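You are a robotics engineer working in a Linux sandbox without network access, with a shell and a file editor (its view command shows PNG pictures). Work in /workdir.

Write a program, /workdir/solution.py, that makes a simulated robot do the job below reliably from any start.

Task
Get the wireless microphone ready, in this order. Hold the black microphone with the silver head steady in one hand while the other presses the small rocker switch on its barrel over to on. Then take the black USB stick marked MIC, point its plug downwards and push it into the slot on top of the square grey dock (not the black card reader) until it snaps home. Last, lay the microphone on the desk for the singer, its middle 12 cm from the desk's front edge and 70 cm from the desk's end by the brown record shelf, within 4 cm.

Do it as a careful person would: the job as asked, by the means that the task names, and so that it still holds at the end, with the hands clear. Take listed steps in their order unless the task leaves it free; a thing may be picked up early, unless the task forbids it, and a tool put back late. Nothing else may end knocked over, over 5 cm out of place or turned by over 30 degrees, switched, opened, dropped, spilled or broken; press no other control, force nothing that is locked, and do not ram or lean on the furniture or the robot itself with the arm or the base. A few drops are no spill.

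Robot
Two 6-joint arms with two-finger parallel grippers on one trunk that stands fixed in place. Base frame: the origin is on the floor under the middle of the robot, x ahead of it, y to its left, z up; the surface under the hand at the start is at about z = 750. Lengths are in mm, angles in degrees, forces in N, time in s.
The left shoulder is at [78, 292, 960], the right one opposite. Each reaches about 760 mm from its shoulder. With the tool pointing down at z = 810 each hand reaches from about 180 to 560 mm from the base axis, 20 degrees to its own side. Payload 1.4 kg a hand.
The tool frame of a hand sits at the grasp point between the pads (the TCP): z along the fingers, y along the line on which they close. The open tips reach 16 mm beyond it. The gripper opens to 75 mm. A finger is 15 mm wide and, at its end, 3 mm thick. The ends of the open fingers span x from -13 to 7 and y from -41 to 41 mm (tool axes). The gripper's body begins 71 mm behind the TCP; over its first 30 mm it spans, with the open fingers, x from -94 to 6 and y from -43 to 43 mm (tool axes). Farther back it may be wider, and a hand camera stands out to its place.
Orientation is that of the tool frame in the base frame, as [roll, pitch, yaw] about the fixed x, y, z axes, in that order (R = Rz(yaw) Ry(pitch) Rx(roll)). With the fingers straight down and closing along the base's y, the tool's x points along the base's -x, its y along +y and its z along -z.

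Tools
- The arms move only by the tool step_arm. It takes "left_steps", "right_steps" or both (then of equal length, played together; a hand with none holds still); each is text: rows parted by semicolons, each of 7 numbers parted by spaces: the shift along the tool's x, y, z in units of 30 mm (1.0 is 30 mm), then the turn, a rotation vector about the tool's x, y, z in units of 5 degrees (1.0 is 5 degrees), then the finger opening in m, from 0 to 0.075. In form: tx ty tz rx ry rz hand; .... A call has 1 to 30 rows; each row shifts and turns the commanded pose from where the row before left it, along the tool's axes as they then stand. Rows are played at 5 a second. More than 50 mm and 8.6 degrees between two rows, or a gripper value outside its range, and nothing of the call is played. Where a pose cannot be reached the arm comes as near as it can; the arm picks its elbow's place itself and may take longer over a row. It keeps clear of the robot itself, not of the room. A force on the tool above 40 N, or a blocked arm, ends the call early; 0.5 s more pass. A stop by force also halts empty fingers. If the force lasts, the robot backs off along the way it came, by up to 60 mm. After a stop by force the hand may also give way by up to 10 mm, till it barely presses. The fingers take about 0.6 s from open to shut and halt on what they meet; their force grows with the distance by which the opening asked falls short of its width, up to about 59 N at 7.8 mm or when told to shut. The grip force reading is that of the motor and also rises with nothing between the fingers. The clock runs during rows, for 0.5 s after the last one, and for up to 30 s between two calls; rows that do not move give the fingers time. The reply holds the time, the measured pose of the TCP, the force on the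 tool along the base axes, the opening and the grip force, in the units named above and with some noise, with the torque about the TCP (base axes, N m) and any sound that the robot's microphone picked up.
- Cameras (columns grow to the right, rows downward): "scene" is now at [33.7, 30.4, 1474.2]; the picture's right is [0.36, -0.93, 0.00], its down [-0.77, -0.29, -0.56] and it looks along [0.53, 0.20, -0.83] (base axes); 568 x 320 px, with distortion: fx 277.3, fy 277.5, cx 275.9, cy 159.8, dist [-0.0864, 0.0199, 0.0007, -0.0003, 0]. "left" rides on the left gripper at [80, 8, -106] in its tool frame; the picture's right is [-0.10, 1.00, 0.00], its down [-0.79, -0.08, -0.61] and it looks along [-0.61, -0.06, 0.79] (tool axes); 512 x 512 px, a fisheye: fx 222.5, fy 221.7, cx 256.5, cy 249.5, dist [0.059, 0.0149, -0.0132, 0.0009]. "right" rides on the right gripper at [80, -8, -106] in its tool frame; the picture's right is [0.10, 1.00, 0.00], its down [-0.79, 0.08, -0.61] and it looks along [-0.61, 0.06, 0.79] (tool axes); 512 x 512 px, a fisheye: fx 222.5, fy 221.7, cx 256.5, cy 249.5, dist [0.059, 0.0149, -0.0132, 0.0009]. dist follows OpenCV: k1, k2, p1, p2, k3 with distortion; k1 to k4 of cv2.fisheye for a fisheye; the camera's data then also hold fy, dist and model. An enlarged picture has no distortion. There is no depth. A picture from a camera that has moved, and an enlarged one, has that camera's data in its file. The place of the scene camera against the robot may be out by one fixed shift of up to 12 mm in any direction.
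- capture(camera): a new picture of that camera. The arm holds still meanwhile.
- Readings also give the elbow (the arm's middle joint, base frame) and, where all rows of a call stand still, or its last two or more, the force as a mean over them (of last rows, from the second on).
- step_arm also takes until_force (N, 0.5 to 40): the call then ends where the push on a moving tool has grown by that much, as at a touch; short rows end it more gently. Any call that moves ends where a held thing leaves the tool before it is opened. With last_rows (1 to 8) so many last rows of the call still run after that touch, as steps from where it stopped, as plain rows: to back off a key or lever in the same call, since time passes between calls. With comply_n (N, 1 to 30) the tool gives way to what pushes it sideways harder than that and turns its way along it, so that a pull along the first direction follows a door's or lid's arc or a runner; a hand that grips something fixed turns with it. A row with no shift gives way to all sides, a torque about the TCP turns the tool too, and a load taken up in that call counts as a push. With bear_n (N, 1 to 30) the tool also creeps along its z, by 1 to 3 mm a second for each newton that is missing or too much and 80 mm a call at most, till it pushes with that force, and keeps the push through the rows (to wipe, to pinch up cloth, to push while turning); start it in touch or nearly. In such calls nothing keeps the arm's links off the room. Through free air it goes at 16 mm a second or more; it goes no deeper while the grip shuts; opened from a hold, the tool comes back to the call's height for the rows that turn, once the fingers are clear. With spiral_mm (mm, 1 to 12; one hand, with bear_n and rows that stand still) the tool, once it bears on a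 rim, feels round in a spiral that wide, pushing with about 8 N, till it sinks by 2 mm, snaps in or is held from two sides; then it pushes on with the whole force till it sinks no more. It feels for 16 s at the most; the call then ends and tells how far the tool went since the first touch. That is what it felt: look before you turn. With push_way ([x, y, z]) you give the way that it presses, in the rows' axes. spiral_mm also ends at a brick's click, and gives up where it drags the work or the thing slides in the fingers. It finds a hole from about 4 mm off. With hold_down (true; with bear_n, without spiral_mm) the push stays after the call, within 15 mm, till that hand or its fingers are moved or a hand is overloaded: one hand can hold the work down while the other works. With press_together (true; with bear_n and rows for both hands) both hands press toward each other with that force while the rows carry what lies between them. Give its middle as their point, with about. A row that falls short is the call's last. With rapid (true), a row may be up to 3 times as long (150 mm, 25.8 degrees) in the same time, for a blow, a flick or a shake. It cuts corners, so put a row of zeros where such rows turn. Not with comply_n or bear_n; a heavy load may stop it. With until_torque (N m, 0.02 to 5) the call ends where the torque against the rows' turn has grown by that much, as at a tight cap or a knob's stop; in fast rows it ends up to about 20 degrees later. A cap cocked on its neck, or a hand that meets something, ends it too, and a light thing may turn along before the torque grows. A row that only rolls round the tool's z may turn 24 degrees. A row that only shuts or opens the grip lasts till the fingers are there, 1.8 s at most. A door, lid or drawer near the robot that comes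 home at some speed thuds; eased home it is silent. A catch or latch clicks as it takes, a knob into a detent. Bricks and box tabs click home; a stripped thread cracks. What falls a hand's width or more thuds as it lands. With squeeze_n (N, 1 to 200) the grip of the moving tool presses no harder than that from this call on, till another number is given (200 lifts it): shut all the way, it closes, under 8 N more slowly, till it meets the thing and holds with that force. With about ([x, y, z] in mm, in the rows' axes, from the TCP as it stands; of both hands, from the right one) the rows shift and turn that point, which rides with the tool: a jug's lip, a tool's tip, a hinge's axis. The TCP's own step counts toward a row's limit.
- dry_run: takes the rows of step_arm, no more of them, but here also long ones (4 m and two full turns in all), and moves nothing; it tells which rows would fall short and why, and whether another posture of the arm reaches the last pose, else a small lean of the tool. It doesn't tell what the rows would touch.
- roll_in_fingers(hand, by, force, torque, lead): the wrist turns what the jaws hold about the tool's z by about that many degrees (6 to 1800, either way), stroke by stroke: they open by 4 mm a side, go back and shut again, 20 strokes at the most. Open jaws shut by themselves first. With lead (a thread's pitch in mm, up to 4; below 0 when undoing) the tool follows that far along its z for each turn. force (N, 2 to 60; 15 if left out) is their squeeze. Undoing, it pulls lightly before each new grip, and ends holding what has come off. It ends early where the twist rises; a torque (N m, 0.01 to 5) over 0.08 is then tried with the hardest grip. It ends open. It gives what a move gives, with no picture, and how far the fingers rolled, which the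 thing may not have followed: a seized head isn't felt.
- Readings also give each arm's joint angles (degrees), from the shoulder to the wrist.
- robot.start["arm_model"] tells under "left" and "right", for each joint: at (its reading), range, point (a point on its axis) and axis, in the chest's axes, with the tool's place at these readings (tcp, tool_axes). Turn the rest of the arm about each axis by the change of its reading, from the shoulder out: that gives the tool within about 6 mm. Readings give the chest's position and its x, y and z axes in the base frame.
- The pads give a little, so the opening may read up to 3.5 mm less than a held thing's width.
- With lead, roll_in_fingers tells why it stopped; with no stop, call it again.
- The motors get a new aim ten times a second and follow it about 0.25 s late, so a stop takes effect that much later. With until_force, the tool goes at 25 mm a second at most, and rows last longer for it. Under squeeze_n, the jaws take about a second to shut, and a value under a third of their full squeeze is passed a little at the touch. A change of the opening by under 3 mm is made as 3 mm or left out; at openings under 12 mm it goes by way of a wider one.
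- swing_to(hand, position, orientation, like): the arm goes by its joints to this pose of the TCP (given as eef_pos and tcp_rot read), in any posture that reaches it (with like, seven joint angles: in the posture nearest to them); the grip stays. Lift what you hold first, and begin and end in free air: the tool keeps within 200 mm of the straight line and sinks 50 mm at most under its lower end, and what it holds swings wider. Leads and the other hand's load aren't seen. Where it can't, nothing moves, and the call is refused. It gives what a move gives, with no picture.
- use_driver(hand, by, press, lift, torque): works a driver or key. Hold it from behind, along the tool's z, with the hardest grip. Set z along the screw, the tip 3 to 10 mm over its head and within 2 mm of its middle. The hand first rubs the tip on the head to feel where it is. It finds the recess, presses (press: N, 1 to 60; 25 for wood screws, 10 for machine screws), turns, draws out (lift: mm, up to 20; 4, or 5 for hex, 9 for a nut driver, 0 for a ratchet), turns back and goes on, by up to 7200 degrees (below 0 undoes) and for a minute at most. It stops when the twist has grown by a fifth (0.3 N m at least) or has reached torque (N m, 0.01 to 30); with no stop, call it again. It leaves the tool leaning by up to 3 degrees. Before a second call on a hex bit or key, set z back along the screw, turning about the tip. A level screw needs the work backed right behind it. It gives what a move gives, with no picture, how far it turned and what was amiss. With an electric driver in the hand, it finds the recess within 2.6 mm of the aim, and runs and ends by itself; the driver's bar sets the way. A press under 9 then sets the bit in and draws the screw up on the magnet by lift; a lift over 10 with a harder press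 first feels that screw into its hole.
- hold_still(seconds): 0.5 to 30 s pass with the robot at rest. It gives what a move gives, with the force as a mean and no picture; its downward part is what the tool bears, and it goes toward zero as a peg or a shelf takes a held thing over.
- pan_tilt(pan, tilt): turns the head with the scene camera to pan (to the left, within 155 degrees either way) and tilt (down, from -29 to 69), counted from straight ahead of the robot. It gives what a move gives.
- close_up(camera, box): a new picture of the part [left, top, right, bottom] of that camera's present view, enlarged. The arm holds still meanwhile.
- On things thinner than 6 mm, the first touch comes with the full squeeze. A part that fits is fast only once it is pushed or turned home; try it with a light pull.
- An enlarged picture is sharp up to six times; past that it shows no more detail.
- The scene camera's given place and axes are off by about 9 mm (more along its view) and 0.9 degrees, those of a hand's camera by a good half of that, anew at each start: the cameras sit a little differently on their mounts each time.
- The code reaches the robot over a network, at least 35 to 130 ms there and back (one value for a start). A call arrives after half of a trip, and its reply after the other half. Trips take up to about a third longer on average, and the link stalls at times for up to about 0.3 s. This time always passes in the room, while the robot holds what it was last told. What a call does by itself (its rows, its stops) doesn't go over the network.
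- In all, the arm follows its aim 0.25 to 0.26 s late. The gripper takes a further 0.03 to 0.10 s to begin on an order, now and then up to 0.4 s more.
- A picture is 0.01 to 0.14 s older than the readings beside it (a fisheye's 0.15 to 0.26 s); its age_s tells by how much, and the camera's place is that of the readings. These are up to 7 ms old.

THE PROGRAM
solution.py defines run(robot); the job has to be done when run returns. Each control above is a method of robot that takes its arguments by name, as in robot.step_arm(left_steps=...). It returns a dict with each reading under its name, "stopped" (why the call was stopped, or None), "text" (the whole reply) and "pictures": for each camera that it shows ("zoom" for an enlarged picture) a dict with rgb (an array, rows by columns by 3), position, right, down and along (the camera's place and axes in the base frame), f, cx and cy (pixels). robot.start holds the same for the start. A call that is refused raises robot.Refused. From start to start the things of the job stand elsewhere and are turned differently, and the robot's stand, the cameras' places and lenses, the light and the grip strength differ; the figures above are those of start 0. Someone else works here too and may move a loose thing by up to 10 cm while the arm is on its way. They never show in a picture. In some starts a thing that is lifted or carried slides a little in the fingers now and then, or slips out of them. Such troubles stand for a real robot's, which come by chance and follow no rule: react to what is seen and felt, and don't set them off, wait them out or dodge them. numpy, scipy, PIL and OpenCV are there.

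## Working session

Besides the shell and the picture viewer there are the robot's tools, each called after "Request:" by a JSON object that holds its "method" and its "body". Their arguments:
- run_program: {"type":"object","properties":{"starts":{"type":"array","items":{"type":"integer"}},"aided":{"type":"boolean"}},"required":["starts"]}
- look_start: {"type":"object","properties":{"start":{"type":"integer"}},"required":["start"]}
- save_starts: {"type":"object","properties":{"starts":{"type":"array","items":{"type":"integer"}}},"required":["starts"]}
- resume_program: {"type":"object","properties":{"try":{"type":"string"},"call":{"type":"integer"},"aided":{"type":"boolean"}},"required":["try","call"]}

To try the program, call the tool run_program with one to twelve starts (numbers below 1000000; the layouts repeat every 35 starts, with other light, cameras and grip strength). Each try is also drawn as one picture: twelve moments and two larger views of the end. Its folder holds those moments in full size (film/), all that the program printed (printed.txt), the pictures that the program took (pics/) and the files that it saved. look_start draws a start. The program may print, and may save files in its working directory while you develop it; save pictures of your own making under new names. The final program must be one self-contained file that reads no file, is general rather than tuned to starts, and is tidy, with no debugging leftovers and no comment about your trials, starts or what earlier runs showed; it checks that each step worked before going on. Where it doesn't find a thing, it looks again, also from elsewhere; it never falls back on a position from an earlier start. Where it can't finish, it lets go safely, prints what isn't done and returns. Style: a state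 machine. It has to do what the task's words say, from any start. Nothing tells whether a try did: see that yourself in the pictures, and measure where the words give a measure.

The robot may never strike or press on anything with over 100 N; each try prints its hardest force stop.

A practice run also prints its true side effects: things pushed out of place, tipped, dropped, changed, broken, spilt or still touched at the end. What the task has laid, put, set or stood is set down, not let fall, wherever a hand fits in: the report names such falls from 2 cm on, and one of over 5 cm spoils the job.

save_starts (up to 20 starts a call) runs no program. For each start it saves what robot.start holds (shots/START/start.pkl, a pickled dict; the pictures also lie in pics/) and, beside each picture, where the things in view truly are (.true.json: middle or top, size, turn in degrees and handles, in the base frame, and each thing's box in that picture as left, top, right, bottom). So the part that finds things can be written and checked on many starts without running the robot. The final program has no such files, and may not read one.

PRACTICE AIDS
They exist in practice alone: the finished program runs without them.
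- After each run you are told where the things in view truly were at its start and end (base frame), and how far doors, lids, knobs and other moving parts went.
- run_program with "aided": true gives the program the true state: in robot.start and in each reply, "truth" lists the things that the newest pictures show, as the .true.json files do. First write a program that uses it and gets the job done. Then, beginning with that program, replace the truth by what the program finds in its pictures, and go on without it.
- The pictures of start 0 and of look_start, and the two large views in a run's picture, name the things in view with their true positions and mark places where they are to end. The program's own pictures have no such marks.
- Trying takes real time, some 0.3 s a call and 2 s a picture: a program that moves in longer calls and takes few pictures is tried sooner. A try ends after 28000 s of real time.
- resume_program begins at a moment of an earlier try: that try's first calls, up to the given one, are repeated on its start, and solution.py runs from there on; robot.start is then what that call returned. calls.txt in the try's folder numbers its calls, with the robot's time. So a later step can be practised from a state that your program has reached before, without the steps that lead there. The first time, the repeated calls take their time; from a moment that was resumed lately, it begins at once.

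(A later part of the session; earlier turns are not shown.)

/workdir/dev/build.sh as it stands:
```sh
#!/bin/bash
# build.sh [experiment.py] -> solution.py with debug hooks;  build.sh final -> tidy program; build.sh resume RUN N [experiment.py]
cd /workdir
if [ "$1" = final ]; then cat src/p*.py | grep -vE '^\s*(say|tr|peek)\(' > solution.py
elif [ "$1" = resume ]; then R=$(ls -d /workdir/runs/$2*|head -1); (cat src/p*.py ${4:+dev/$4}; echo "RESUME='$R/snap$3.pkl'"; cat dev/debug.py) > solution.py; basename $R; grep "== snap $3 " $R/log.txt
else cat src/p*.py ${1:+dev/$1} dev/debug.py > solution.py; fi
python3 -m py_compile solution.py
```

```bash
cd /workdir; dev/build.sh
```

```text
(no output)
```

Request:
{"method": "run_program", "body": {"starts": [209,210,211,213,214,215,216,217,218,219,220,221]}}

```text
start 209: the program ran to its end; ended at 270 s after 171 calls; force stops 0; side effects: none; picture: runs/102_start209/film.png
truly, at the start (base frame, mm): wireless microphone middle [522.0, 101.0, 772.0], turned -135.0 degrees; microphone switch middle [516.0, 124.0, 787.0], turned to -10.0 degrees (shut -10.0, open 10.0); usb dock middle [587.0, -83.0, 764.0], turned 74.0 degrees; pitch wheel middle [382.0, -403.0, 790.0], turned to -0.0 degrees (shut -40.0, open 40.0); modulation wheel middle [361.0, -425.0, 790.0], turned to -0.0 degrees (shut 0.0, open 80.0); octave down button middle [425.0, -445.0, 807.0], slid to -0.0 (shut 0.0, open 2.0); volume slider middle [338.0, -447.0, 813.0], slid to 22.0 (shut 0.0, open 44.0); octave up button middle [405.0, -466.0, 807.0], slid to -0.0 (shut 0.0, open 2.0); usb stick middle [545.0, -240.0, 754.0], turned -65.0 degrees; midi keyboard power switch middle [382.0, -489.0, 808.0], turned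 to 10.0 degrees (shut -10.0, open 10.0); first octave c key middle [322.0, -477.0, 799.0], turned to -0.0 degrees (shut 0.0, open 3.0); usb stick middle [561.0, -351.0, 754.0], turned -73.0 degrees; usb stick middle [582.0, -306.0, 754.0], turned -35.0 degrees; usb stick middle [585.0, -259.0, 754.0], turned -57.0 degrees; first octave c sharp key middle [338.0, -508.0, 804.0], turned to -0.0 degrees (shut 0.0, open 3.0); first octave d key middle [305.0, -497.0, 799.0], turned to -0.0 degrees (shut 0.0, open 3.0)
truly, at the end (base frame, mm): wireless microphone middle [373.0, -80.0, 772.0], turned -121.0 degrees; microphone switch middle [363.0, -60.0, 788.0], turned to 10.0 degrees (shut -10.0, open 10.0); usb dock middle [584.0, -88.0, 764.0], turned 72.0 degrees; first octave f key middle [272.0, -528.0, 799.0], turned to -0.0 degrees (shut 0.0, open 3.0); first octave g key middle [255.0, -547.0, 799.0], turned to -0.0 degrees (shut 0.0, open 3.0); first octave e key middle [286.0, -515.0, 799.0], turned to -0.0 degrees (shut 0.0, open 3.0); first octave a key middle [237.0, -566.0, 799.0], turned to -0.0 degrees (shut 0.0, open 3.0); first octave f sharp key middle [289.0, -559.0, 804.0], turned to -0.0 degrees (shut 0.0, open 3.0); first octave g sharp key middle [270.0, -579.0, 804.0], turned to -0.0 degrees (shut 0.0, open 3.0); first octave d key middle [305.0, -497.0, 799.0], turned to -0.0 degrees (shut 0.0, open 3.0); first octave d sharp key middle [318.0, -529.0, 804.0], turned to -0.0 degrees (shut 0.0, open 3.0); first octave b key middle [219.0, -584.0, 799.0], turned to -0.0 degrees (shut 0.0, open 3.0); first octave a sharp key middle [251.0, -599.0, 804.0], turned to -0.0 degrees (shut 0.0, open 3.0); volume slider middle [338.0, -447.0, 813.0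], slid to 22.0 (shut 0.0, open 44.0); first octave c key middle [322.0, -477.0, 799.0], turned to -0.0 degrees (shut 0.0, open 3.0); second octave c key middle [206.0, -598.0, 799.0], turned to -0.0 degrees (shut 0.0, open 3.0)
truly, parts that move: microphone switch turns from -10 (shut) to 10 (open) degrees: -10 at the start, -10 to 10 on the way, 10 at the end; pitch wheel turns from -40 (shut) to 40 (open) degrees: -0 at the start, -0 to -0 on the way, -0 at the end; modulation wheel turns from 0 (shut) to 80 (open) degrees: -0 at the start, -0 to -0 on the way, -0 at the end; octave down button slides from 0 (shut) to 2 (open) mm: -0 at the start, -0 to -0 on the way, -0 at the end; volume slider slides from 0 (shut) to 44 (open) mm: 22 at the start, 22 to 22 on the way, 22 at the end; octave up button slides from 0 (shut) to 2 (open) mm: -0 at the start, -0 to -0 on the way, -0 at the end; midi keyboard power switch turns from -10 (shut) to 10 (open) degrees: 10 at the start, 10 to 10 on the way, 10 at the end; first octave c key turns from 0 (shut) to 3 (open) degrees: -0 at the start, -0 to -0 on the way, -0 at the end
done: switch the microphone on
done: plug the MIC stick into the dock
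done: lay the microphone at the singer's place

start 210: the program ran to its end; ended at 366 s after 224 calls; force stops 0; side effects: none; picture: runs/102_start210/film.png
truly, at the start (base frame, mm): wireless microphone middle [557.0, 137.0, 772.0], turned -135.0 degrees; microphone switch middle [552.0, 159.0, 787.0], turned to -10.0 degrees (shut -10.0, open 10.0); usb dock middle [638.0, -63.0, 766.0], turned 92.0 degrees; desk front top [173.0, -315.0, 750.0], turned -135.0 degrees; pitch wheel middle [417.0, -368.0, 790.0], turned to -0.0 degrees (shut -40.0, open 40.0); modulation wheel middle [396.0, -389.0, 790.0], turned to -0.0 degrees (shut 0.0, open 80.0); volume slider middle [374.0, -412.0, 813.0], slid to 22.0 (shut 0.0, open 44.0); octave down button middle [461.0, -409.0, 807.0], slid to -0.0 (shut 0.0, open 2.0); octave up button middle [440.0, -431.0, 807.0], slid to -0.0 (shut 0.0, open 2.0); first octave c key middle [358.0, -442.0, 799.0], turned to -0.0 degrees (shut 0.0, open 3.0); midi keyboard power switch middle [418.0, -454.0, 808.0], turned to 10.0 degrees (shut -10.0, open 10.0); first octave d key middle [341.0, -462.0, 799.0], turned to -0.0 degrees (shut 0.0, open 3.0); first octave c sharp key middle [373.0, -473.0, 804.0], turned to -0.0 degrees (shut 0.0, open 3.0); first octave e key middle [322.0, -480.0, 799.0], turned to -0.0 degrees (shut 0.0, open 3.0); first octave d sharp key middle [353.0, -494.0, 804.0], turned to -0.0 degrees (shut 0.0, open 3.0); first octave f key middle [307.0, -493.0, 799.0], turned to -0.0 degrees (shut 0.0, open 3.0)
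truly, at the end (base frame, mm): wireless microphone middle [408.0, -42.0, 772.0], turned -151.0 degrees; usb dock middle [650.0, -70.0, 766.0], turned 92.0 degrees; desk front top [173.0, -315.0, 750.0], turned -135.0 degrees; first octave b key middle [254.0, -548.0, 799.0], turned to -0.0 degrees (shut 0.0, open 3.0); first octave a key middle [273.0, -531.0, 799.0], turned to -0.0 degrees (shut 0.0, open 3.0); second octave c key middle [242.0, -563.0, 799.0], turned to -0.0 degrees (shut 0.0, open 3.0); first octave g key middle [291.0, -512.0, 799.0], turned to -0.0 degrees (shut 0.0, open 3.0); first octave a sharp key middle [286.0, -564.0, 804.0], turned to -0.0 degrees (shut 0.0, open 3.0); first octave g sharp key middle [305.0, -544.0, 804.0], turned to -0.0 degrees (shut 0.0, open 3.0); second octave d key middle [224.0, -583.0, 799.0], turned to -0.0 degrees (shut 0.0, open 3.0); first octave f key middle [307.0, -493.0, 799.0], turned to -0.0 degrees (shut 0.0, open 3.0); second octave c sharp key middle [257.0, -594.0, 804.0], turned to -0.0 degrees (shut 0.0, open 3.0); first octave f sharp key middle [324.0, -524.0, 804.0], turned to -0.0 degrees (shut 0.0, open 3.0); first octave e key middle [322.0, -480.0, 799.0], turned to -0.0 degrees (shut 0.0, open 3.0); second octave e key middle [205.0, -601.0, 799.0], turned to -0.0 degrees (shut 0.0, open 3.0); second octave d sharp key middle [237.0, -615.0, 804.0], turned to -0.0 degrees (shut 0.0, open 3.0)
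truly, parts that move: microphone switch turns from -10 (shut) to 10 (open) degrees: -10 at the start, -10 to 10 on the way, 10 at the end; pitch wheel turns from -40 (shut) to 40 (open) degrees: -0 at the start, -0 to -0 on the way, -0 at the end; modulation wheel turns from 0 (shut) to 80 (open) degrees: -0 at the start, -0 to -0 on the way, -0 at the end; volume slider slides from 0 (shut) to 44 (open) mm: 22 at the start, 22 to 22 on the way, 22 at the end; octave down button slides from 0 (shut) to 2 (open) mm: -0 at the start, -0 to -0 on the way, -0 at the end; octave up button slides from 0 (shut) to 2 (open) mm: -0 at the start, -0 to -0 on the way, -0 at the end; first octave c key turns from 0 (shut) to 3 (open) degrees: -0 at the start, -0 to -0 on the way, -0 at the end; midi keyboard power switch turns from -10 (shut) to 10 (open) degrees: 10 at the start, 10 to 10 on the way, 10 at the end
done: switch the microphone on
done: plug the MIC stick into the dock
done: lay the microphone at the singer's place

start 211: the program ran to its end; ended at 413 s after 245 calls; force stops 0; side effects: none; picture: runs/102_start211/film.png
truly, at the start (base frame, mm): wireless microphone middle [593.0, 101.0, 772.0], turned -135.0 degrees; microphone switch middle [587.0, 124.0, 787.0], turned to -10.0 degrees (shut -10.0, open 10.0); usb dock middle [623.0, -89.0, 764.0], turned 133.0 degrees; desk front top [209.0, -350.0, 750.0], turned -135.0 degrees; pitch wheel middle [453.0, -403.0, 790.0], turned to -0.0 degrees (shut -40.0, open 40.0); modulation wheel middle [432.0, -425.0, 790.0], turned to -0.0 degrees (shut 0.0, open 80.0); volume slider middle [409.0, -447.0, 813.0], slid to 22.0 (shut 0.0, open 44.0); octave down button middle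 [496.0, -445.0, 807.0], slid to -0.0 (shut 0.0, open 2.0); first octave c key middle [393.0, -477.0, 799.0], turned to -0.0 degrees (shut 0.0, open 3.0); octave up button middle [475.0, -466.0, 807.0], slid to -0.0 (shut 0.0, open 2.0); midi keyboard power switch middle [453.0, -489.0, 808.0], turned to 10.0 degrees (shut -10.0, open 10.0); first octave d key middle [376.0, -497.0, 799.0], turned to -0.0 degrees (shut 0.0, open 3.0); first octave c sharp key middle [408.0, -508.0, 804.0], turned to -0.0 degrees (shut 0.0, open 3.0); first octave e key middle [357.0, -515.0, 799.0], turned to -0.0 degrees (shut 0.0, open 3.0); first octave d sharp key middle [388.0, -529.0, 804.0], turned to -0.0 degrees (shut 0.0, open 3.0); first octave f key middle [342.0, -528.0, 799.0], turned to -0.0 degrees (shut 0.0, open 3.0)
truly, at the end (base frame, mm): wireless microphone middle [441.0, -72.0, 772.0], turned -121.0 degrees; microphone switch middle [430.0, -52.0, 787.0], turned to 10.0 degrees (shut -10.0, open 10.0); usb dock middle [620.0, -87.0, 764.0], turned 134.0 degrees; desk front top [209.0, -350.0, 750.0], turned -135.0 degrees; first octave a key middle [308.0, -566.0, 799.0], turned to -0.0 degrees (shut 0.0, open 3.0); first octave b key middle [289.0, -584.0, 799.0], turned to -0.0 degrees (shut 0.0, open 3.0); first octave g key middle [326.0, -547.0, 799.0], turned to -0.0 degrees (shut 0.0, open 3.0); second octave c key middle [277.0, -598.0, 799.0], turned to -0.0 degrees (shut 0.0, open 3.0); first octave f key middle [342.0, -528.0, 799.0], turned to -0.0 degrees (shut 0.0, open 3.0); second octave d key middle [260.0, -618.0, 799.0], turned to -0.0 degrees (shut 0.0, open 3.0); first octave e key middle [357.0, -515.0, 799.0], turned to -0.0 degrees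 (shut 0.0, open 3.0); first octave a sharp key middle [321.0, -599.0, 804.0], turned to -0.0 degrees (shut 0.0, open 3.0); first octave g sharp key middle [340.0, -579.0, 804.0], turned to -0.0 degrees (shut 0.0, open 3.0); first octave f sharp key middle [359.0, -559.0, 804.0], turned to -0.0 degrees (shut 0.0, open 3.0); second octave c sharp key middle [292.0, -629.0, 804.0], turned to -0.0 degrees (shut 0.0, open 3.0); second octave e key middle [241.0, -636.0, 799.0], turned to -0.0 degrees (shut 0.0, open 3.0)
truly, parts that move: microphone switch turns from -10 (shut) to 10 (open) degrees: -10 at the start, -10 to 10 on the way, 10 at the end; pitch wheel turns from -40 (shut) to 40 (open) degrees: -0 at the start, -0 to -0 on the way, -0 at the end; modulation wheel turns from 0 (shut) to 80 (open) degrees: -0 at the start, -0 to -0 on the way, -0 at the end; volume slider slides from 0 (shut) to 44 (open) mm: 22 at the start, 22 to 22 on the way, 22 at the end; octave down button slides from 0 (shut) to 2 (open) mm: -0 at the start, -0 to -0 on the way, -0 at the end; first octave c key turns from 0 (shut) to 3 (open) degrees: -0 at the start, -0 to -0 on the way, -0 at the end; octave up button slides from 0 (shut) to 2 (open) mm: -0 at the start, -0 to -0 on the way, -0 at the end; midi keyboard power switch turns from -10 (shut) to 10 (open) degrees: 10 at the start, 10 to 10 on the way, 10 at the end
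done: switch the microphone on
done: plug the MIC stick into the dock
done: lay the microphone at the singer's place

start 213: the program ran to its end; ended at 416 s after 266 calls; force stops 0; side effects: none; picture: runs/102_start213/film.png
truly, at the start (base frame, mm): wireless microphone middle [522.0, 101.0, 772.0], turned -135.0 degrees; usb dock middle [522.0, -137.0, 764.0], turned -49.0 degrees; microphone receiver middle [410.0, -14.0, 754.0], turned -135.0 degrees; pitch wheel middle [382.0, -403.0, 790.0], turned to -0.0 degrees (shut -40.0, open 40.0); volume slider middle [338.0, -447.0, 813.0], slid to 22.0 (shut 0.0, open 44.0); modulation wheel middle [361.0, -424.0, 790.0], turned to -0.0 degrees (shut 0.0, open 80.0); reader cord middle [560.0, -50.0, 754.0]; usb stick middle [545.0, -240.0, 754.0], turned -65.0 degrees; octave down button middle [425.0, -445.0, 807.0], slid to -0.0 (shut 0.0, open 2.0); first octave c key middle [322.0, -477.0, 799.0], turned to -0.0 degrees (shut 0.0, open 3.0); octave up button middle [405.0, -466.0, 807.0], slid to -0.0 (shut 0.0, open 2.0)
truly, at the end (base frame, mm): wireless microphone middle [387.0, -68.0, 772.0], turned -138.0 degrees; microphone switch middle [382.0, -45.0, 788.0], turned to 10.0 degrees (shut -10.0, open 10.0); usb dock middle [524.0, -141.0, 764.0], turned -48.0 degrees; first octave f key middle [272.0, -528.0, 799.0], turned to -0.0 degrees (shut 0.0, open 3.0); first octave g key middle [255.0, -547.0, 799.0], turned to -0.0 degrees (shut 0.0, open 3.0); first octave e key middle [286.0, -515.0, 799.0], turned to -0.0 degrees (shut 0.0, open 3.0); first octave a key middle [237.0, -566.0, 799.0], turned to -0.0 degrees (shut 0.0, open 3.0); first octave f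 sharp key middle [289.0, -559.0, 804.0], turned to -0.0 degrees (shut 0.0, open 3.0); first octave g sharp key middle [270.0, -579.0, 804.0], turned to -0.0 degrees (shut 0.0, open 3.0); first octave d key middle [305.0, -497.0, 799.0], turned to -0.0 degrees (shut 0.0, open 3.0); first octave d sharp key middle [318.0, -529.0, 804.0], turned to -0.0 degrees (shut 0.0, open 3.0); first octave b key middle [219.0, -583.0, 799.0], turned to -0.0 degrees (shut 0.0, open 3.0); first octave a sharp key middle [251.0, -599.0, 804.0], turned to -0.0 degrees (shut 0.0, open 3.0); volume slider middle [338.0, -447.0, 813.0], slid to 22.0 (shut 0.0, open 44.0); first octave c key middle [322.0, -477.0, 799.0], turned to -0.0 degrees (shut 0.0, open 3.0); first octave c sharp key middle [338.0, -508.0, 804.0], turned to -0.0 degrees (shut 0.0, open 3.0)
truly, parts that move: pitch wheel turns from -40 (shut) to 40 (open) degrees: -0 at the start, -0 to -0 on the way, -0 at the end; volume slider slides from 0 (shut) to 44 (open) mm: 22 at the start, 22 to 22 on the way, 22 at the end; modulation wheel turns from 0 (shut) to 80 (open) degrees: -0 at the start, -0 to -0 on the way, -0 at the end; octave down button slides from 0 (shut) to 2 (open) mm: -0 at the start, -0 to -0 on the way, -0 at the end; first octave c key turns from 0 (shut) to 3 (open) degrees: -0 at the start, -0 to -0 on the way, -0 at the end; octave up button slides from 0 (shut) to 2 (open) mm: -0 at the start, -0 to -0 on the way, -0 at the end; first octave f key turns from 0 (shut) to 3 (open) degrees: -0 at the start, -0 to -0 on the way, -0 at the end; first octave g key turns from 0 (shut) to 3 (open) degrees: -0 at the start, -0 to -0 on the way, -0 at the end
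done: switch the microphone on
done: plug the MIC stick into the dock
done: lay the microphone at the singer's place

start 214: the program ran to its end; ended at 338 s after 208 calls; force stops 0; side effects: none; picture: runs/102_start214/film.png
truly, at the start (base frame, mm): wireless microphone middle [557.0, 137.0, 772.0], turned -135.0 degrees; usb dock middle [635.0, -47.0, 767.0], turned 106.0 degrees; desk front top [173.0, -315.0, 750.0], turned -135.0 degrees; microphone receiver middle [445.0, 21.0, 754.0], turned -135.0 degrees; pitch wheel middle [417.0, -368.0, 790.0], turned to -0.0 degrees (shut -40.0, open 40.0); volume slider middle [374.0, -412.0, 813.0], slid to 22.0 (shut 0.0, open 44.0); modulation wheel middle [396.0, -389.0, 790.0], turned to -0.0 degrees (shut 0.0, open 80.0); first octave c key middle [358.0, -442.0, 799.0], turned to -0.0 degrees (shut 0.0, open 3.0); octave down button middle [461.0, -409.0, 807.0], slid to -0.0 (shut 0.0, open 2.0); usb stick middle [580.0, -204.0, 754.0], turned -65.0 degrees; first octave d key middle [341.0, -462.0, 799.0], turned to -0.0 degrees (shut 0.0, open 3.0); octave up button middle [440.0, -431.0, 807.0], slid to -0.0 (shut 0.0, open 2.0)
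truly, at the end (base frame, mm): wireless microphone middle [401.0, -52.0, 772.0], turned -6.0 degrees; microphone switch middle [391.0, -31.0, 787.0], turned to 10.0 degrees (shut -10.0, open 10.0); usb dock middle [637.0, -52.0, 767.0], turned 101.0 degrees; desk front top [173.0, -315.0, 750.0], turned -135.0 degrees; first octave b key middle [254.0, -548.0, 799.0], turned to -0.0 degrees (shut 0.0, open 3.0); first octave a key middle [273.0, -531.0, 799.0], turned to -0.0 degrees (shut 0.0, open 3.0); second octave c key middle [242.0, -563.0, 799.0], turned to -0.0 degrees (shut 0.0, open 3.0); first octave a sharp key middle [286.0, -564.0, 804.0], turned to -0.0 degrees (shut 0.0, open 3.0); first octave g key middle [291.0, -512.0, 799.0], turned to -0.0 degrees (shut 0.0, open 3.0); second octave d key middle [224.0, -583.0, 799.0], turned to -0.0 degrees (shut 0.0, open 3.0); first octave g sharp key middle [305.0, -544.0, 804.0], turned to -0.0 degrees (shut 0.0, open 3.0); second octave c sharp key middle [257.0, -594.0, 804.0], turned to -0.0 degrees (shut 0.0, open 3.0); first octave f key middle [307.0, -493.0, 799.0], turned to -0.0 degrees (shut 0.0, open 3.0); first octave f sharp key middle [324.0, -524.0, 804.0], turned to -0.0 degrees (shut 0.0, open 3.0); second octave e key middle [205.0, -601.0, 799.0], turned to -0.0 degrees (shut 0.0, open 3.0); second octave d sharp key middle [237.0, -615.0, 804.0], turned to -0.0 degrees (shut 0.0, open 3.0)
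truly, parts that move: pitch wheel turns from -40 (shut) to 40 (open) degrees: -0 at the start, -0 to -0 on the way, -0 at the end; volume slider slides from 0 (shut) to 44 (open) mm: 22 at the start, 22 to 22 on the way, 22 at the end; modulation wheel turns from 0 (shut) to 80 (open) degrees: -0 at the start, -0 to -0 on the way, -0 at the end; first octave c key turns from 0 (shut) to 3 (open) degrees: -0 at the start, -0 to -0 on the way, -0 at the end; octave down button slides from 0 (shut) to 2 (open) mm: -0 at the start, -0 to -0 on the way, -0 at the end; first octave d key turns from 0 (shut) to 3 (open) degrees: -0 at the start, -0 to -0 on the way, -0 at the end; octave up button slides from 0 (shut) to 2 (open) mm: -0 at the start, -0 to -0 on the way, -0 at the end; first octave b key turns from 0 (shut) to 3 (open) degrees: -0 at the start, -0 to -0 on the way, -0 at the end
done: switch the microphone on
done: plug the MIC stick into the dock
done: lay the microphone at the singer's place

start 215: the program ran to its end; ended at 361 s after 226 calls; force stops 0; side effects: none; picture: runs/102_start215/film.png
truly, at the start (base frame, mm): wireless microphone middle [522.0, 101.0, 772.0], turned -135.0 degrees; microphone switch middle [516.0, 124.0, 787.0], turned to -10.0 degrees (shut -10.0, open 10.0); usb dock middle [586.0, -74.0, 766.0], turned 178.0 degrees; pitch wheel middle [382.0, -403.0, 790.0], turned to -0.0 degrees (shut -40.0, open 40.0); modulation wheel middle [361.0, -425.0, 790.0], turned to -0.0 degrees (shut 0.0, open 80.0); octave down button middle [425.0, -445.0, 807.0], slid to -0.0 (shut 0.0, open 2.0); volume slider middle [338.0, -447.0, 813.0], slid to 22.0 (shut 0.0, open 44.0); octave up button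 middle [405.0, -466.0, 807.0], slid to -0.0 (shut 0.0, open 2.0); midi keyboard power switch middle [382.0, -489.0, 808.0], turned to 10.0 degrees (shut -10.0, open 10.0); usb stick middle [545.0, -240.0, 754.0], turned -65.0 degrees; first octave c key middle [322.0, -477.0, 799.0], turned to -0.0 degrees (shut 0.0, open 3.0); usb stick middle [561.0, -351.0, 754.0], turned -73.0 degrees; usb stick middle [582.0, -306.0, 754.0], turned -35.0 degrees; first octave c sharp key middle [338.0, -508.0, 804.0], turned to -0.0 degrees (shut 0.0, open 3.0); usb stick middle [585.0, -259.0, 754.0], turned -56.0 degrees; first octave d key middle [305.0, -497.0, 799.0], turned to -0.0 degrees (shut 0.0, open 3.0)
truly, at the end (base frame, mm): wireless microphone middle [366.0, -91.0, 772.0], turned -134.0 degrees; microphone switch middle [360.0, -69.0, 787.0], turned to 10.0 degrees (shut -10.0, open 10.0); usb dock middle [583.0, -77.0, 766.0], turned 176.0 degrees; first octave f key middle [272.0, -528.0, 799.0], turned to -0.0 degrees (shut 0.0, open 3.0); first octave g key middle [255.0, -547.0, 799.0], turned to -0.0 degrees (shut 0.0, open 3.0); first octave e key middle [286.0, -515.0, 799.0], turned to -0.0 degrees (shut 0.0, open 3.0); first octave a key middle [237.0, -566.0, 799.0], turned to -0.0 degrees (shut 0.0, open 3.0); first octave f sharp key middle [289.0, -559.0, 804.0], turned to -0.0 degrees (shut 0.0, open 3.0); first octave g sharp key middle [270.0, -579.0, 804.0], turned to -0.0 degrees (shut 0.0, open 3.0); first octave d key middle [305.0, -497.0, 799.0], turned to -0.0 degrees (shut 0.0, open 3.0); first octave d sharp key middle [318.0, -529.0, 804.0], turned to -0.0 degrees (shut 0.0, open 3.0); first octave b key middle [219.0, -584.0,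 799.0], turned to -0.0 degrees (shut 0.0, open 3.0); first octave a sharp key middle [251.0, -599.0, 804.0], turned to -0.0 degrees (shut 0.0, open 3.0); volume slider middle [338.0, -447.0, 813.0], slid to 22.0 (shut 0.0, open 44.0); first octave c key middle [322.0, -477.0, 799.0], turned to -0.0 degrees (shut 0.0, open 3.0); first octave c sharp key middle [338.0, -508.0, 804.0], turned to -0.0 degrees (shut 0.0, open 3.0)
truly, parts that move: microphone switch turns from -10 (shut) to 10 (open) degrees: -10 at the start, -10 to 10 on the way, 10 at the end; pitch wheel turns from -40 (shut) to 40 (open) degrees: -0 at the start, -0 to -0 on the way, -0 at the end; modulation wheel turns from 0 (shut) to 80 (open) degrees: -0 at the start, -0 to -0 on the way, -0 at the end; octave down button slides from 0 (shut) to 2 (open) mm: -0 at the start, -0 to -0 on the way, -0 at the end; volume slider slides from 0 (shut) to 44 (open) mm: 22 at the start, 22 to 22 on the way, 22 at the end; octave up button slides from 0 (shut) to 2 (open) mm: -0 at the start, -0 to -0 on the way, -0 at the end; midi keyboard power switch turns from -10 (shut) to 10 (open) degrees: 10 at the start, 10 to 10 on the way, 10 at the end; first octave c key turns from 0 (shut) to 3 (open) degrees: -0 at the start, -0 to -0 on the way, -0 at the end
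done: switch the microphone on
done: plug the MIC stick into the dock
done: lay the microphone at the singer's place

start 216: the program ran to its end; ended at 373 s after 242 calls; force stops 0; side effects: none; picture: runs/102_start216/film.png
truly, at the start (base frame, mm): wireless microphone middle [487.0, 137.0, 772.0], turned -135.0 degrees; microphone switch middle [481.0, 159.0, 787.0], turned to -10.0 degrees (shut -10.0, open 10.0); usb dock middle [523.0, -62.0, 764.0], turned -132.0 degrees; pitch wheel middle [347.0, -368.0, 790.0], turned to -0.0 degrees (shut -40.0, open 40.0); octave down button middle [390.0, -409.0, 807.0], slid to -0.0 (shut 0.0, open 2.0); modulation wheel middle [326.0, -389.0, 790.0], turned to -0.0 degrees (shut 0.0, open 80.0); octave up button middle [369.0, -431.0, 807.0], slid to -0.0 (shut 0.0, open 2.0); volume slider middle [303.0, -412.0, 813.0], slid to 22.0 (shut 0.0, open 44.0); midi keyboard power switch middle [347.0, -454.0, 808.0], turned to 10.0 degrees (shut -10.0, open 10.0); usb stick middle [526.0, -316.0, 754.0], turned -73.0 degrees; usb stick middle [510.0, -204.0, 754.0], turned -65.0 degrees; first octave c key middle [287.0, -442.0, 799.0], turned to -0.0 degrees (shut 0.0, open 3.0); usb stick middle [546.0, -270.0, 754.0], turned -35.0 degrees; usb stick middle [550.0, -224.0, 754.0], turned -57.0 degrees; first octave c sharp key middle [302.0, -473.0, 804.0], turned to -0.0 degrees (shut 0.0, open 3.0); first octave d key middle [270.0, -462.0, 799.0], turned to -0.0 degrees (shut 0.0, open 3.0)
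truly, at the end (base frame, mm): wireless microphone middle [340.0, -46.0, 772.0], turned -136.0 degrees; microphone switch middle [335.0, -24.0, 787.0], turned to 10.0 degrees (shut -10.0, open 10.0); usb dock middle [511.0, -85.0, 764.0], turned -121.0 degrees; first octave f sharp key middle [253.0, -524.0, 804.0], turned to -0.0 degrees (shut 0.0, open 3.0); first octave g sharp key middle [234.0, -544.0, 804.0], turned to -0.0 degrees (shut 0.0, open 3.0); first octave g key middle [220.0, -512.0, 799.0], turned to -0.0 degrees (shut 0.0, open 3.0); first octave f key middle [236.0, -493.0, 799.0], turned to -0.0 degrees (shut 0.0, open 3.0); first octave a key middle [202.0, -531.0, 799.0], turned to -0.0 degrees (shut 0.0, open 3.0); first octave a sharp key middle [215.0, -564.0, 804.0], turned to -0.0 degrees (shut 0.0, open 3.0); first octave e key middle [251.0, -480.0, 799.0], turned to -0.0 degrees (shut 0.0, open 3.0); first octave d sharp key middle [282.0, -494.0, 804.0], turned to -0.0 degrees (shut 0.0, open 3.0); first octave b key middle [183.0, -548.0, 799.0], turned to -0.0 degrees (shut 0.0, open 3.0); first octave d key middle [270.0, -462.0, 799.0], turned to -0.0 degrees (shut 0.0, open 3.0); second octave c key middle [171.0, -563.0, 799.0], turned to -0.0 degrees (shut 0.0, open 3.0); first octave c sharp key middle [302.0, -473.0, 804.0], turned to -0.0 degrees (shut 0.0, open 3.0); second octave c sharp key middle [186.0, -594.0, 804.0], turned to -0.0 degrees (shut 0.0, open 3.0)
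truly, parts that move: microphone switch turns from -10 (shut) to 10 (open) degrees: -10 at the start, -10 to 10 on the way, 10 at the end; pitch wheel turns from -40 (shut) to 40 (open) degrees: -0 at the start, -0 to -0 on the way, -0 at the end; octave down button slides from 0 (shut) to 2 (open) mm: -0 at the start, -0 to -0 on the way, -0 at the end; modulation wheel turns from 0 (shut) to 80 (open) degrees: -0 at the start, -0 to -0 on the way, -0 at the end; octave up button slides from 0 (shut) to 2 (open) mm: -0 at the start, -0 to -0 on the way, -0 at the end; volume slider slides from 0 (shut) to 44 (open) mm: 22 at the start, 22 to 22 on the way, 22 at the end; midi keyboard power switch turns from -10 (shut) to 10 (open) degrees: 10 at the start, 10 to 10 on the way, 10 at the end; first octave c key turns from 0 (shut) to 3 (open) degrees: -0 at the start, -0 to -0 on the way, -0 at the end
done: switch the microphone on
done: plug the MIC stick into the dock
done: lay the microphone at the singer's place

start 217: the program ran to its end; ended at 321 s after 204 calls; force stops 0; side effects: none; picture: runs/102_start217/film.png
truly, at the start (base frame, mm): wireless microphone middle [487.0, 66.0, 772.0], turned -135.0 degrees; usb dock middle [545.0, -115.0, 764.0], turned -157.0 degrees; microphone receiver middle [375.0, -49.0, 754.0], turned -135.0 degrees; usb stick middle [510.0, -275.0, 754.0], turned -65.0 degrees; pitch wheel middle [347.0, -438.0, 790.0], turned to -0.0 degrees (shut -40.0, open 40.0); modulation wheel middle [326.0, -460.0, 790.0], turned to -0.0 degrees (shut 0.0, open 80.0); volume slider middle [303.0, -482.0, 813.0], slid to 22.0 (shut 0.0, open 44.0); card reader middle [587.0, -21.0, 763.0], turned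 -135.0 degrees
truly, at the end (base frame, mm): wireless microphone middle [326.0, -125.0, 772.0], turned -135.0 degrees; microphone switch middle [320.0, -103.0, 787.0], turned to 10.0 degrees (shut -10.0, open 10.0); usb dock middle [540.0, -112.0, 764.0], turned -157.0 degrees; volume slider middle [303.0, -482.0, 813.0], slid to 22.0 (shut 0.0, open 44.0); first octave e key middle [251.0, -550.0, 799.0], turned to -0.0 degrees (shut 0.0, open 3.0); first octave d key middle [270.0, -532.0, 799.0], turned to -0.0 degrees (shut 0.0, open 3.0); first octave f key middle [236.0, -563.0, 799.0], turned to -0.0 degrees (shut 0.0, open 3.0); first octave c key middle [287.0, -513.0, 799.0], turned to -0.0 degrees (shut 0.0, open 3.0); first octave d sharp key middle [282.0, -564.0, 804.0], turned to -0.0 degrees (shut 0.0, open 3.0); first octave c sharp key middle [302.0, -544.0, 804.0], turned to -0.0 degrees (shut 0.0, open 3.0); first octave g key middle [220.0, -583.0, 799.0], turned to -0.0 degrees (shut 0.0, open 3.0); first octave f sharp key middle [253.0, -595.0, 804.0], turned to -0.0 degrees (shut 0.0, open 3.0); first octave g sharp key middle [234.0, -615.0, 804.0], turned to -0.0 degrees (shut 0.0, open 3.0); first octave a key middle [202.0, -601.0, 799.0], turned to -0.0 degrees (shut 0.0, open 3.0); midi keyboard power switch middle [347.0, -525.0, 808.0], turned to 10.0 degrees (shut -10.0, open 10.0); first octave a sharp key middle [215.0, -634.0, 804.0], turned to -0.0 degrees (shut 0.0, open 3.0)
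truly, parts that move: pitch wheel turns from -40 (shut) to 40 (open) degrees: -0 at the start, -0 to -0 on the way, -0 at the end; modulation wheel turns from 0 (shut) to 80 (open) degrees: -0 at the start, -0 to -0 on the way, -0 at the end; volume slider slides from 0 (shut) to 44 (open) mm: 22 at the start, 22 to 22 on the way, 22 at the end; first octave e key turns from 0 (shut) to 3 (open) degrees: -0 at the start, -0 to -0 on the way, -0 at the end; first octave d key turns from 0 (shut) to 3 (open) degrees: -0 at the start, -0 to -0 on the way, -0 at the end; first octave f key turns from 0 (shut) to 3 (open) degrees: -0 at the start, -0 to -0 on the way, -0 at the end; first octave c key turns from 0 (shut) to 3 (open) degrees: -0 at the start, -0 to -0 on the way, -0 at the end; first octave d sharp key turns from 0 (shut) to 3 (open) degrees: -0 at the start, -0 to -0 on the way, -0 at the end
done: switch the microphone on
done: plug the MIC stick into the dock
done: lay the microphone at the singer's place

start 218: the program ran to its end; ended at 1149 s after 690 calls; force stops 0; side effects: none; picture: runs/102_start218/film.png
truly, at the start (base frame, mm): wireless microphone middle [557.0, 66.0, 772.0], turned -135.0 degrees; usb dock middle [612.0, -121.0, 767.0], turned 176.0 degrees; desk front top [173.0, -385.0, 750.0], turned -135.0 degrees; microphone receiver middle [445.0, -49.0, 754.0], turned -135.0 degrees; pitch wheel middle [417.0, -438.0, 790.0], turned to -0.0 degrees (shut -40.0, open 40.0); volume slider middle [374.0, -482.0, 813.0], slid to 22.0 (shut 0.0, open 44.0); modulation wheel middle [397.0, -460.0, 790.0], turned to -0.0 degrees (shut 0.0, open 80.0)
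truly, at the end (base frame, mm): wireless microphone middle [559.0, 68.0, 772.0], turned -135.0 degrees; microphone switch middle [553.0, 91.0, 787.0], turned to 10.0 degrees (shut -10.0, open 10.0); usb dock middle [604.0, -167.0, 766.0], turned 175.0 degrees; desk front top [173.0, -385.0, 750.0], turned -135.0 degrees; first octave f key middle [307.0, -563.0, 799.0], turned to -0.0 degrees (shut 0.0, open 3.0); first octave g key middle [291.0, -583.0, 799.0], turned to -0.0 degrees (shut 0.0, open 3.0); first octave e key middle [322.0, -550.0, 799.0], turned to -0.0 degrees (shut 0.0, open 3.0); first octave a key middle [273.0, -601.0, 799.0], turned to -0.0 degrees (shut 0.0, open 3.0); first octave d key middle [341.0, -532.0, 799.0], turned to -0.0 degrees (shut 0.0, open 3.0); first octave b key middle [254.0, -619.0, 799.0], turned to -0.0 degrees (shut 0.0, open 3.0); volume slider middle [374.0, -482.0, 813.0], slid to 22.0 (shut 0.0, open 44.0); first octave f sharp key middle [324.0, -595.0, 804.0], turned to -0.0 degrees (shut 0.0, open 3.0); first octave g sharp key middle [305.0, -614.0, 804.0], turned to -0.0 degrees (shut 0.0, open 3.0); first octave c key middle [358.0, -513.0, 799.0], turned to -0.0 degrees (shut 0.0, open 3.0); first octave d sharp key middle [353.0, -564.0, 804.0], turned to -0.0 degrees (shut 0.0, open 3.0); second octave c key middle [242.0, -634.0, 799.0], turned to -0.0 degrees (shut 0.0, open 3.0)
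truly, parts that move: pitch wheel turns from -40 (shut) to 40 (open) degrees: -0 at the start, -0 to -0 on the way, -0 at the end; volume slider slides from 0 (shut) to 44 (open) mm: 22 at the start, 22 to 22 on the way, 22 at the end; modulation wheel turns from 0 (shut) to 80 (open) degrees: -0 at the start, -0 to -0 on the way, -0 at the end; first octave f key turns from 0 (shut) to 3 (open) degrees: -0 at the start, -0 to -0 on the way, -0 at the end; first octave g key turns from 0 (shut) to 3 (open) degrees: -0 at the start, -0 to -0 on the way, -0 at the end; first octave e key turns from 0 (shut) to 3 (open) degrees: -0 at the start, -0 to -0 on the way, -0 at the end; first octave a key turns from 0 (shut) to 3 (open) degrees: -0 at the start, -0 to -0 on the way, -0 at the end; first octave d key turns from 0 (shut) to 3 (open) degrees: -0 at the start, -0 to -0 on the way, -0 at the end
straighten: the right arm cannot reach that far
enter_slot: the right arm cannot reach that far
withdraw_plug: the plug does not go into the slot
aim_stick: the right hand does not see the dock where it should be
aim_stick: the right hand does not see the dock where it should be
aim_stick: the right hand does not see the dock where it should be
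aim_stick: the right hand does not see the dock where it should be
aim_stick: the right hand does not see the dock where it should be
withdraw_plug: the right arm cannot reach that far
recover: the right arm cannot reach that far
recover: the right arm cannot reach that far
take_stick: neither hand reaches the MIC stick
take_stick: neither hand reaches the MIC stick
done: switch the microphone on
NOT done: plug the MIC stick into the dock
NOT done: lay the microphone at the singer's place

start 219: the program ran to its end; ended at 415 s after 254 calls; force stops 0; side effects: none; picture: runs/102_start219/film.png
truly, at the start (base frame, mm): wireless microphone middle [487.0, 66.0, 772.0], turned -135.0 degrees; microphone switch middle [481.0, 89.0, 787.0], turned to -10.0 degrees (shut -10.0, open 10.0); usb dock middle [551.0, -107.0, 767.0], turned 165.0 degrees; pitch wheel middle [347.0, -438.0, 790.0], turned to -0.0 degrees (shut -40.0, open 40.0); usb stick middle [510.0, -275.0, 754.0], turned -65.0 degrees; octave down button middle [390.0, -480.0, 807.0], slid to -0.0 (shut 0.0, open 2.0); modulation wheel middle [326.0, -460.0, 790.0], turned to -0.0 degrees (shut 0.0, open 80.0); usb stick middle [550.0, -295.0, 754.0], turned -57.0 degrees; usb stick middle [526.0, -386.0, 754.0], turned -73.0 degrees; usb stick middle [546.0, -341.0, 754.0], turned -35.0 degrees; volume slider middle [303.0, -482.0, 813.0], slid to 22.0 (shut 0.0, open 44.0); octave up button middle [369.0, -502.0, 807.0], slid to -0.0 (shut 0.0, open 2.0); midi keyboard power switch middle [347.0, -525.0, 808.0], turned to 10.0 degrees (shut -10.0, open 10.0); first octave c key middle [287.0, -513.0, 799.0], turned to -0.0 degrees (shut 0.0, open 3.0); first octave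 c sharp key middle [302.0, -544.0, 804.0], turned to -0.0 degrees (shut 0.0, open 3.0); first octave d key middle [270.0, -532.0, 799.0], turned to -0.0 degrees (shut 0.0, open 3.0)
truly, at the end (base frame, mm): wireless microphone middle [334.0, -117.0, 772.0], turned -128.0 degrees; microphone switch middle [326.0, -96.0, 787.0], turned to 10.0 degrees (shut -10.0, open 10.0); usb dock middle [550.0, -113.0, 766.0], turned 162.0 degrees; volume slider middle [303.0, -482.0, 813.0], slid to 22.0 (shut 0.0, open 44.0); first octave e key middle [251.0, -550.0, 799.0], turned to -0.0 degrees (shut 0.0, open 3.0); first octave d key middle [270.0, -532.0, 799.0], turned to -0.0 degrees (shut 0.0, open 3.0); first octave f key middle [236.0, -563.0, 799.0], turned to -0.0 degrees (shut 0.0, open 3.0); first octave c key middle [287.0, -513.0, 799.0], turned to -0.0 degrees (shut 0.0, open 3.0); first octave d sharp key middle [282.0, -564.0, 804.0], turned to -0.0 degrees (shut 0.0, open 3.0); first octave c sharp key middle [302.0, -544.0, 804.0], turned to -0.0 degrees (shut 0.0, open 3.0); first octave g key middle [220.0, -583.0, 799.0], turned to -0.0 degrees (shut 0.0, open 3.0); first octave f sharp key middle [253.0, -595.0, 804.0], turned to -0.0 degrees (shut 0.0, open 3.0); first octave g sharp key middle [234.0, -615.0, 804.0], turned to -0.0 degrees (shut 0.0, open 3.0); first octave a key middle [202.0, -601.0, 799.0], turned to -0.0 degrees (shut 0.0, open 3.0); midi keyboard power switch middle [347.0, -525.0, 808.0], turned to 10.0 degrees (shut -10.0, open 10.0); first octave a sharp key middle [215.0, -634.0, 804.0], turned to -0.0 degrees (shut 0.0, open 3.0)
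truly, parts that move: microphone switch turns from -10 (shut) to 10 (open) degrees: -10 at the start, -10 to 10 on the way, 10 at the end; pitch wheel turns from -40 (shut) to 40 (open) degrees: -0 at the start, -0 to -0 on the way, -0 at the end; octave down button slides from 0 (shut) to 2 (open) mm: -0 at the start, -0 to -0 on the way, -0 at the end; modulation wheel turns from 0 (shut) to 80 (open) degrees: -0 at the start, -0 to -0 on the way, -0 at the end; volume slider slides from 0 (shut) to 44 (open) mm: 22 at the start, 22 to 22 on the way, 22 at the end; octave up button slides from 0 (shut) to 2 (open) mm: -0 at the start, -0 to -0 on the way, -0 at the end; midi keyboard power switch turns from -10 (shut) to 10 (open) degrees: 10 at the start, 10 to 10 on the way, 10 at the end; first octave c key turns from 0 (shut) to 3 (open) degrees: -0 at the start, -0 to -0 on the way, -0 at the end
done: switch the microphone on
done: plug the MIC stick into the dock
done: lay the microphone at the singer's place

start 220: the program ran to its end; ended at 451 s after 288 calls; force stops 0; side effects: none; picture: runs/102_start220/film.png
truly, at the start (base frame, mm): wireless microphone middle [522.0, 101.0, 772.0], turned -135.0 degrees; microphone switch middle [516.0, 124.0, 787.0], turned to -10.0 degrees (shut -10.0, open 10.0); usb dock middle [549.0, -119.0, 764.0], turned -49.0 degrees; pitch wheel middle [382.0, -403.0, 790.0], turned to -0.0 degrees (shut -40.0, open 40.0); modulation wheel middle [361.0, -425.0, 790.0], turned to -0.0 degrees (shut 0.0, open 80.0); octave down button middle [425.0, -445.0, 807.0], slid to -0.0 (shut 0.0, open 2.0); volume slider middle [338.0, -447.0, 813.0], slid to 22.0 (shut 0.0, open 44.0); octave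 up button middle [405.0, -466.0, 807.0], slid to -0.0 (shut 0.0, open 2.0); midi keyboard power switch middle [382.0, -489.0, 808.0], turned to 10.0 degrees (shut -10.0, open 10.0); usb stick middle [545.0, -240.0, 754.0], turned -65.0 degrees; first octave c key middle [322.0, -477.0, 799.0], turned to -0.0 degrees (shut 0.0, open 3.0); usb stick middle [561.0, -351.0, 754.0], turned -73.0 degrees; usb stick middle [582.0, -306.0, 754.0], turned -35.0 degrees; first octave c sharp key middle [338.0, -508.0, 804.0], turned to -0.0 degrees (shut 0.0, open 3.0); usb stick middle [585.0, -259.0, 754.0], turned -57.0 degrees; first octave d key middle [305.0, -497.0, 799.0], turned to -0.0 degrees (shut 0.0, open 3.0)
truly, at the end (base frame, mm): wireless microphone middle [367.0, -80.0, 772.0], turned -154.0 degrees; usb dock middle [536.0, -134.0, 764.0], turned -47.0 degrees; first octave g key middle [255.0, -547.0, 799.0], turned to -0.0 degrees (shut 0.0, open 3.0); first octave f key middle [272.0, -528.0, 799.0], turned to -0.0 degrees (shut 0.0, open 3.0); first octave a key middle [237.0, -566.0, 799.0], turned to -0.0 degrees (shut 0.0, open 3.0); first octave g sharp key middle [270.0, -579.0, 804.0], turned to -0.0 degrees (shut 0.0, open 3.0); first octave f sharp key middle [289.0, -559.0, 804.0], turned to -0.0 degrees (shut 0.0, open 3.0); first octave e key middle [286.0, -515.0, 799.0], turned to -0.0 degrees (shut 0.0, open 3.0); first octave b key middle [219.0, -584.0, 799.0], turned to -0.0 degrees (shut 0.0, open 3.0); first octave a sharp key middle [251.0, -599.0, 804.0], turned to -0.0 degrees (shut 0.0, open 3.0); first octave d sharp key middle [318.0, -529.0, 804.0], turned to -0.0 degrees (shut 0.0, open 3.0); second octave c key middle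 [206.0, -598.0, 799.0], turned to -0.0 degrees (shut 0.0, open 3.0); first octave d key middle [305.0, -497.0, 799.0], turned to -0.0 degrees (shut 0.0, open 3.0); second octave c sharp key middle [222.0, -629.0, 804.0], turned to -0.0 degrees (shut 0.0, open 3.0); first octave c sharp key middle [338.0, -508.0, 804.0], turned to -0.0 degrees (shut 0.0, open 3.0); first octave c key middle [322.0, -477.0, 799.0], turned to -0.0 degrees (shut 0.0, open 3.0)
truly, parts that move: microphone switch turns from -10 (shut) to 10 (open) degrees: -10 at the start, -10 to 10 on the way, 10 at the end; pitch wheel turns from -40 (shut) to 40 (open) degrees: -0 at the start, -0 to -0 on the way, -0 at the end; modulation wheel turns from 0 (shut) to 80 (open) degrees: -0 at the start, -0 to -0 on the way, -0 at the end; octave down button slides from 0 (shut) to 2 (open) mm: -0 at the start, -0 to -0 on the way, -0 at the end; volume slider slides from 0 (shut) to 44 (open) mm: 22 at the start, 22 to 22 on the way, 22 at the end; octave up button slides from 0 (shut) to 2 (open) mm: -0 at the start, -0 to -0 on the way, -0 at the end; midi keyboard power switch turns from -10 (shut) to 10 (open) degrees: 10 at the start, 10 to 10 on the way, 10 at the end; first octave c key turns from 0 (shut) to 3 (open) degrees: -0 at the start, -0 to -0 on the way, -0 at the end
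take_mic: a move fell short: stopped in row 9 (left hand): the held thing left the tool; the commanded pose is now the measured one
done: switch the microphone on
done: plug the MIC stick into the dock
done: lay the microphone at the singer's place

start 221: the program ran to its end; ended at 433 s after 272 calls; force stops 0; side effects: none; picture: runs/102_start221/film.png
truly, at the start (base frame, mm): wireless microphone middle [487.0, 137.0, 772.0], turned -135.0 degrees; microphone switch middle [481.0, 159.0, 787.0], turned to -10.0 degrees (shut -10.0, open 10.0); usb dock middle [522.0, -14.0, 780.0], turned -130.0 degrees; pitch wheel middle [347.0, -368.0, 790.0], turned to -0.0 degrees (shut -40.0, open 40.0); octave down button middle [390.0, -409.0, 807.0], slid to -0.0 (shut 0.0, open 2.0); modulation wheel middle [326.0, -389.0, 790.0], turned to -0.0 degrees (shut 0.0, open 80.0); octave up button middle [369.0, -431.0, 807.0], slid to -0.0 (shut 0.0, open 2.0); volume slider middle [303.0, -412.0, 813.0], slid to 22.0 (shut 0.0, open 44.0); midi keyboard power switch middle [347.0, -454.0, 808.0], turned to 10.0 degrees (shut -10.0, open 10.0); usb stick middle [526.0, -316.0, 754.0], turned -73.0 degrees; usb stick middle [510.0, -204.0, 754.0], turned -65.0 degrees; usb stick middle [546.0, -270.0, 754.0], turned -35.0 degrees; first octave c key middle [287.0, -442.0, 799.0], turned to -0.0 degrees (shut 0.0, open 3.0); usb stick middle [550.0, -224.0, 754.0], turned -57.0 degrees; first octave c sharp key middle [302.0, -473.0, 804.0], turned to -0.0 degrees (shut 0.0, open 3.0); first octave d key middle [270.0, -462.0, 799.0], turned to -0.0 degrees (shut 0.0, open 3.0)
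truly, at the end (base frame, mm): wireless microphone middle [334.0, -50.0, 772.0], turned -138.0 degrees; microphone switch middle [330.0, -28.0, 787.0], turned to 10.0 degrees (shut -10.0, open 10.0); usb dock middle [488.0, -16.0, 764.0], turned -126.0 degrees; first octave f sharp key middle [253.0, -524.0, 804.0], turned to -0.0 degrees (shut 0.0, open 3.0); first octave g sharp key middle [234.0, -544.0, 804.0], turned to -0.0 degrees (shut 0.0, open 3.0); first octave f key middle [236.0, -493.0, 799.0], turned to -0.0 degrees (shut 0.0, open 3.0); first octave d sharp key middle [282.0, -494.0, 804.0], turned to -0.0 degrees (shut 0.0, open 3.0); first octave g key middle [220.0, -512.0, 799.0], turned to -0.0 degrees (shut 0.0, open 3.0); first octave e key middle [251.0, -480.0, 799.0], turned to -0.0 degrees (shut 0.0, open 3.0); first octave a key middle [202.0, -531.0, 799.0], turned to -0.0 degrees (shut 0.0, open 3.0); first octave a sharp key middle [215.0, -564.0, 804.0], turned to -0.0 degrees (shut 0.0, open 3.0); first octave d key middle [270.0, -462.0, 799.0], turned to -0.0 degrees (shut 0.0, open 3.0); first octave c sharp key middle [302.0, -473.0, 804.0], turned to -0.0 degrees (shut 0.0, open 3.0); first octave b key middle [183.0, -548.0, 799.0], turned to -0.0 degrees (shut 0.0, open 3.0); first octave c key middle [287.0, -442.0, 799.0], turned to -0.0 degrees (shut 0.0, open 3.0); volume slider middle [303.0, -412.0, 813.0], slid to 22.0 (shut 0.0, open 44.0)
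truly, parts that move: microphone switch turns from -10 (shut) to 10 (open) degrees: -10 at the start, -10 to 10 on the way, 10 at the end; pitch wheel turns from -40 (shut) to 40 (open) degrees: -0 at the start, -0 to -0 on the way, -0 at the end; octave down button slides from 0 (shut) to 2 (open) mm: -0 at the start, -0 to -0 on the way, -0 at the end; modulation wheel turns from 0 (shut) to 80 (open) degrees: -0 at the start, -0 to -0 on the way, -0 at the end; octave up button slides from 0 (shut) to 2 (open) mm: -0 at the start, -0 to -0 on the way, -0 at the end; volume slider slides from 0 (shut) to 44 (open) mm: 22 at the start, 22 to 22 on the way, 22 at the end; midi keyboard power switch turns from -10 (shut) to 10 (open) degrees: 10 at the start, 10 to 10 on the way, 10 at the end; first octave c key turns from 0 (shut) to 3 (open) degrees: -0 at the start, -0 to -0 on the way, -0 at the end
done: switch the microphone on
done: plug the MIC stick into the dock
done: lay the microphone at the singer's place
```

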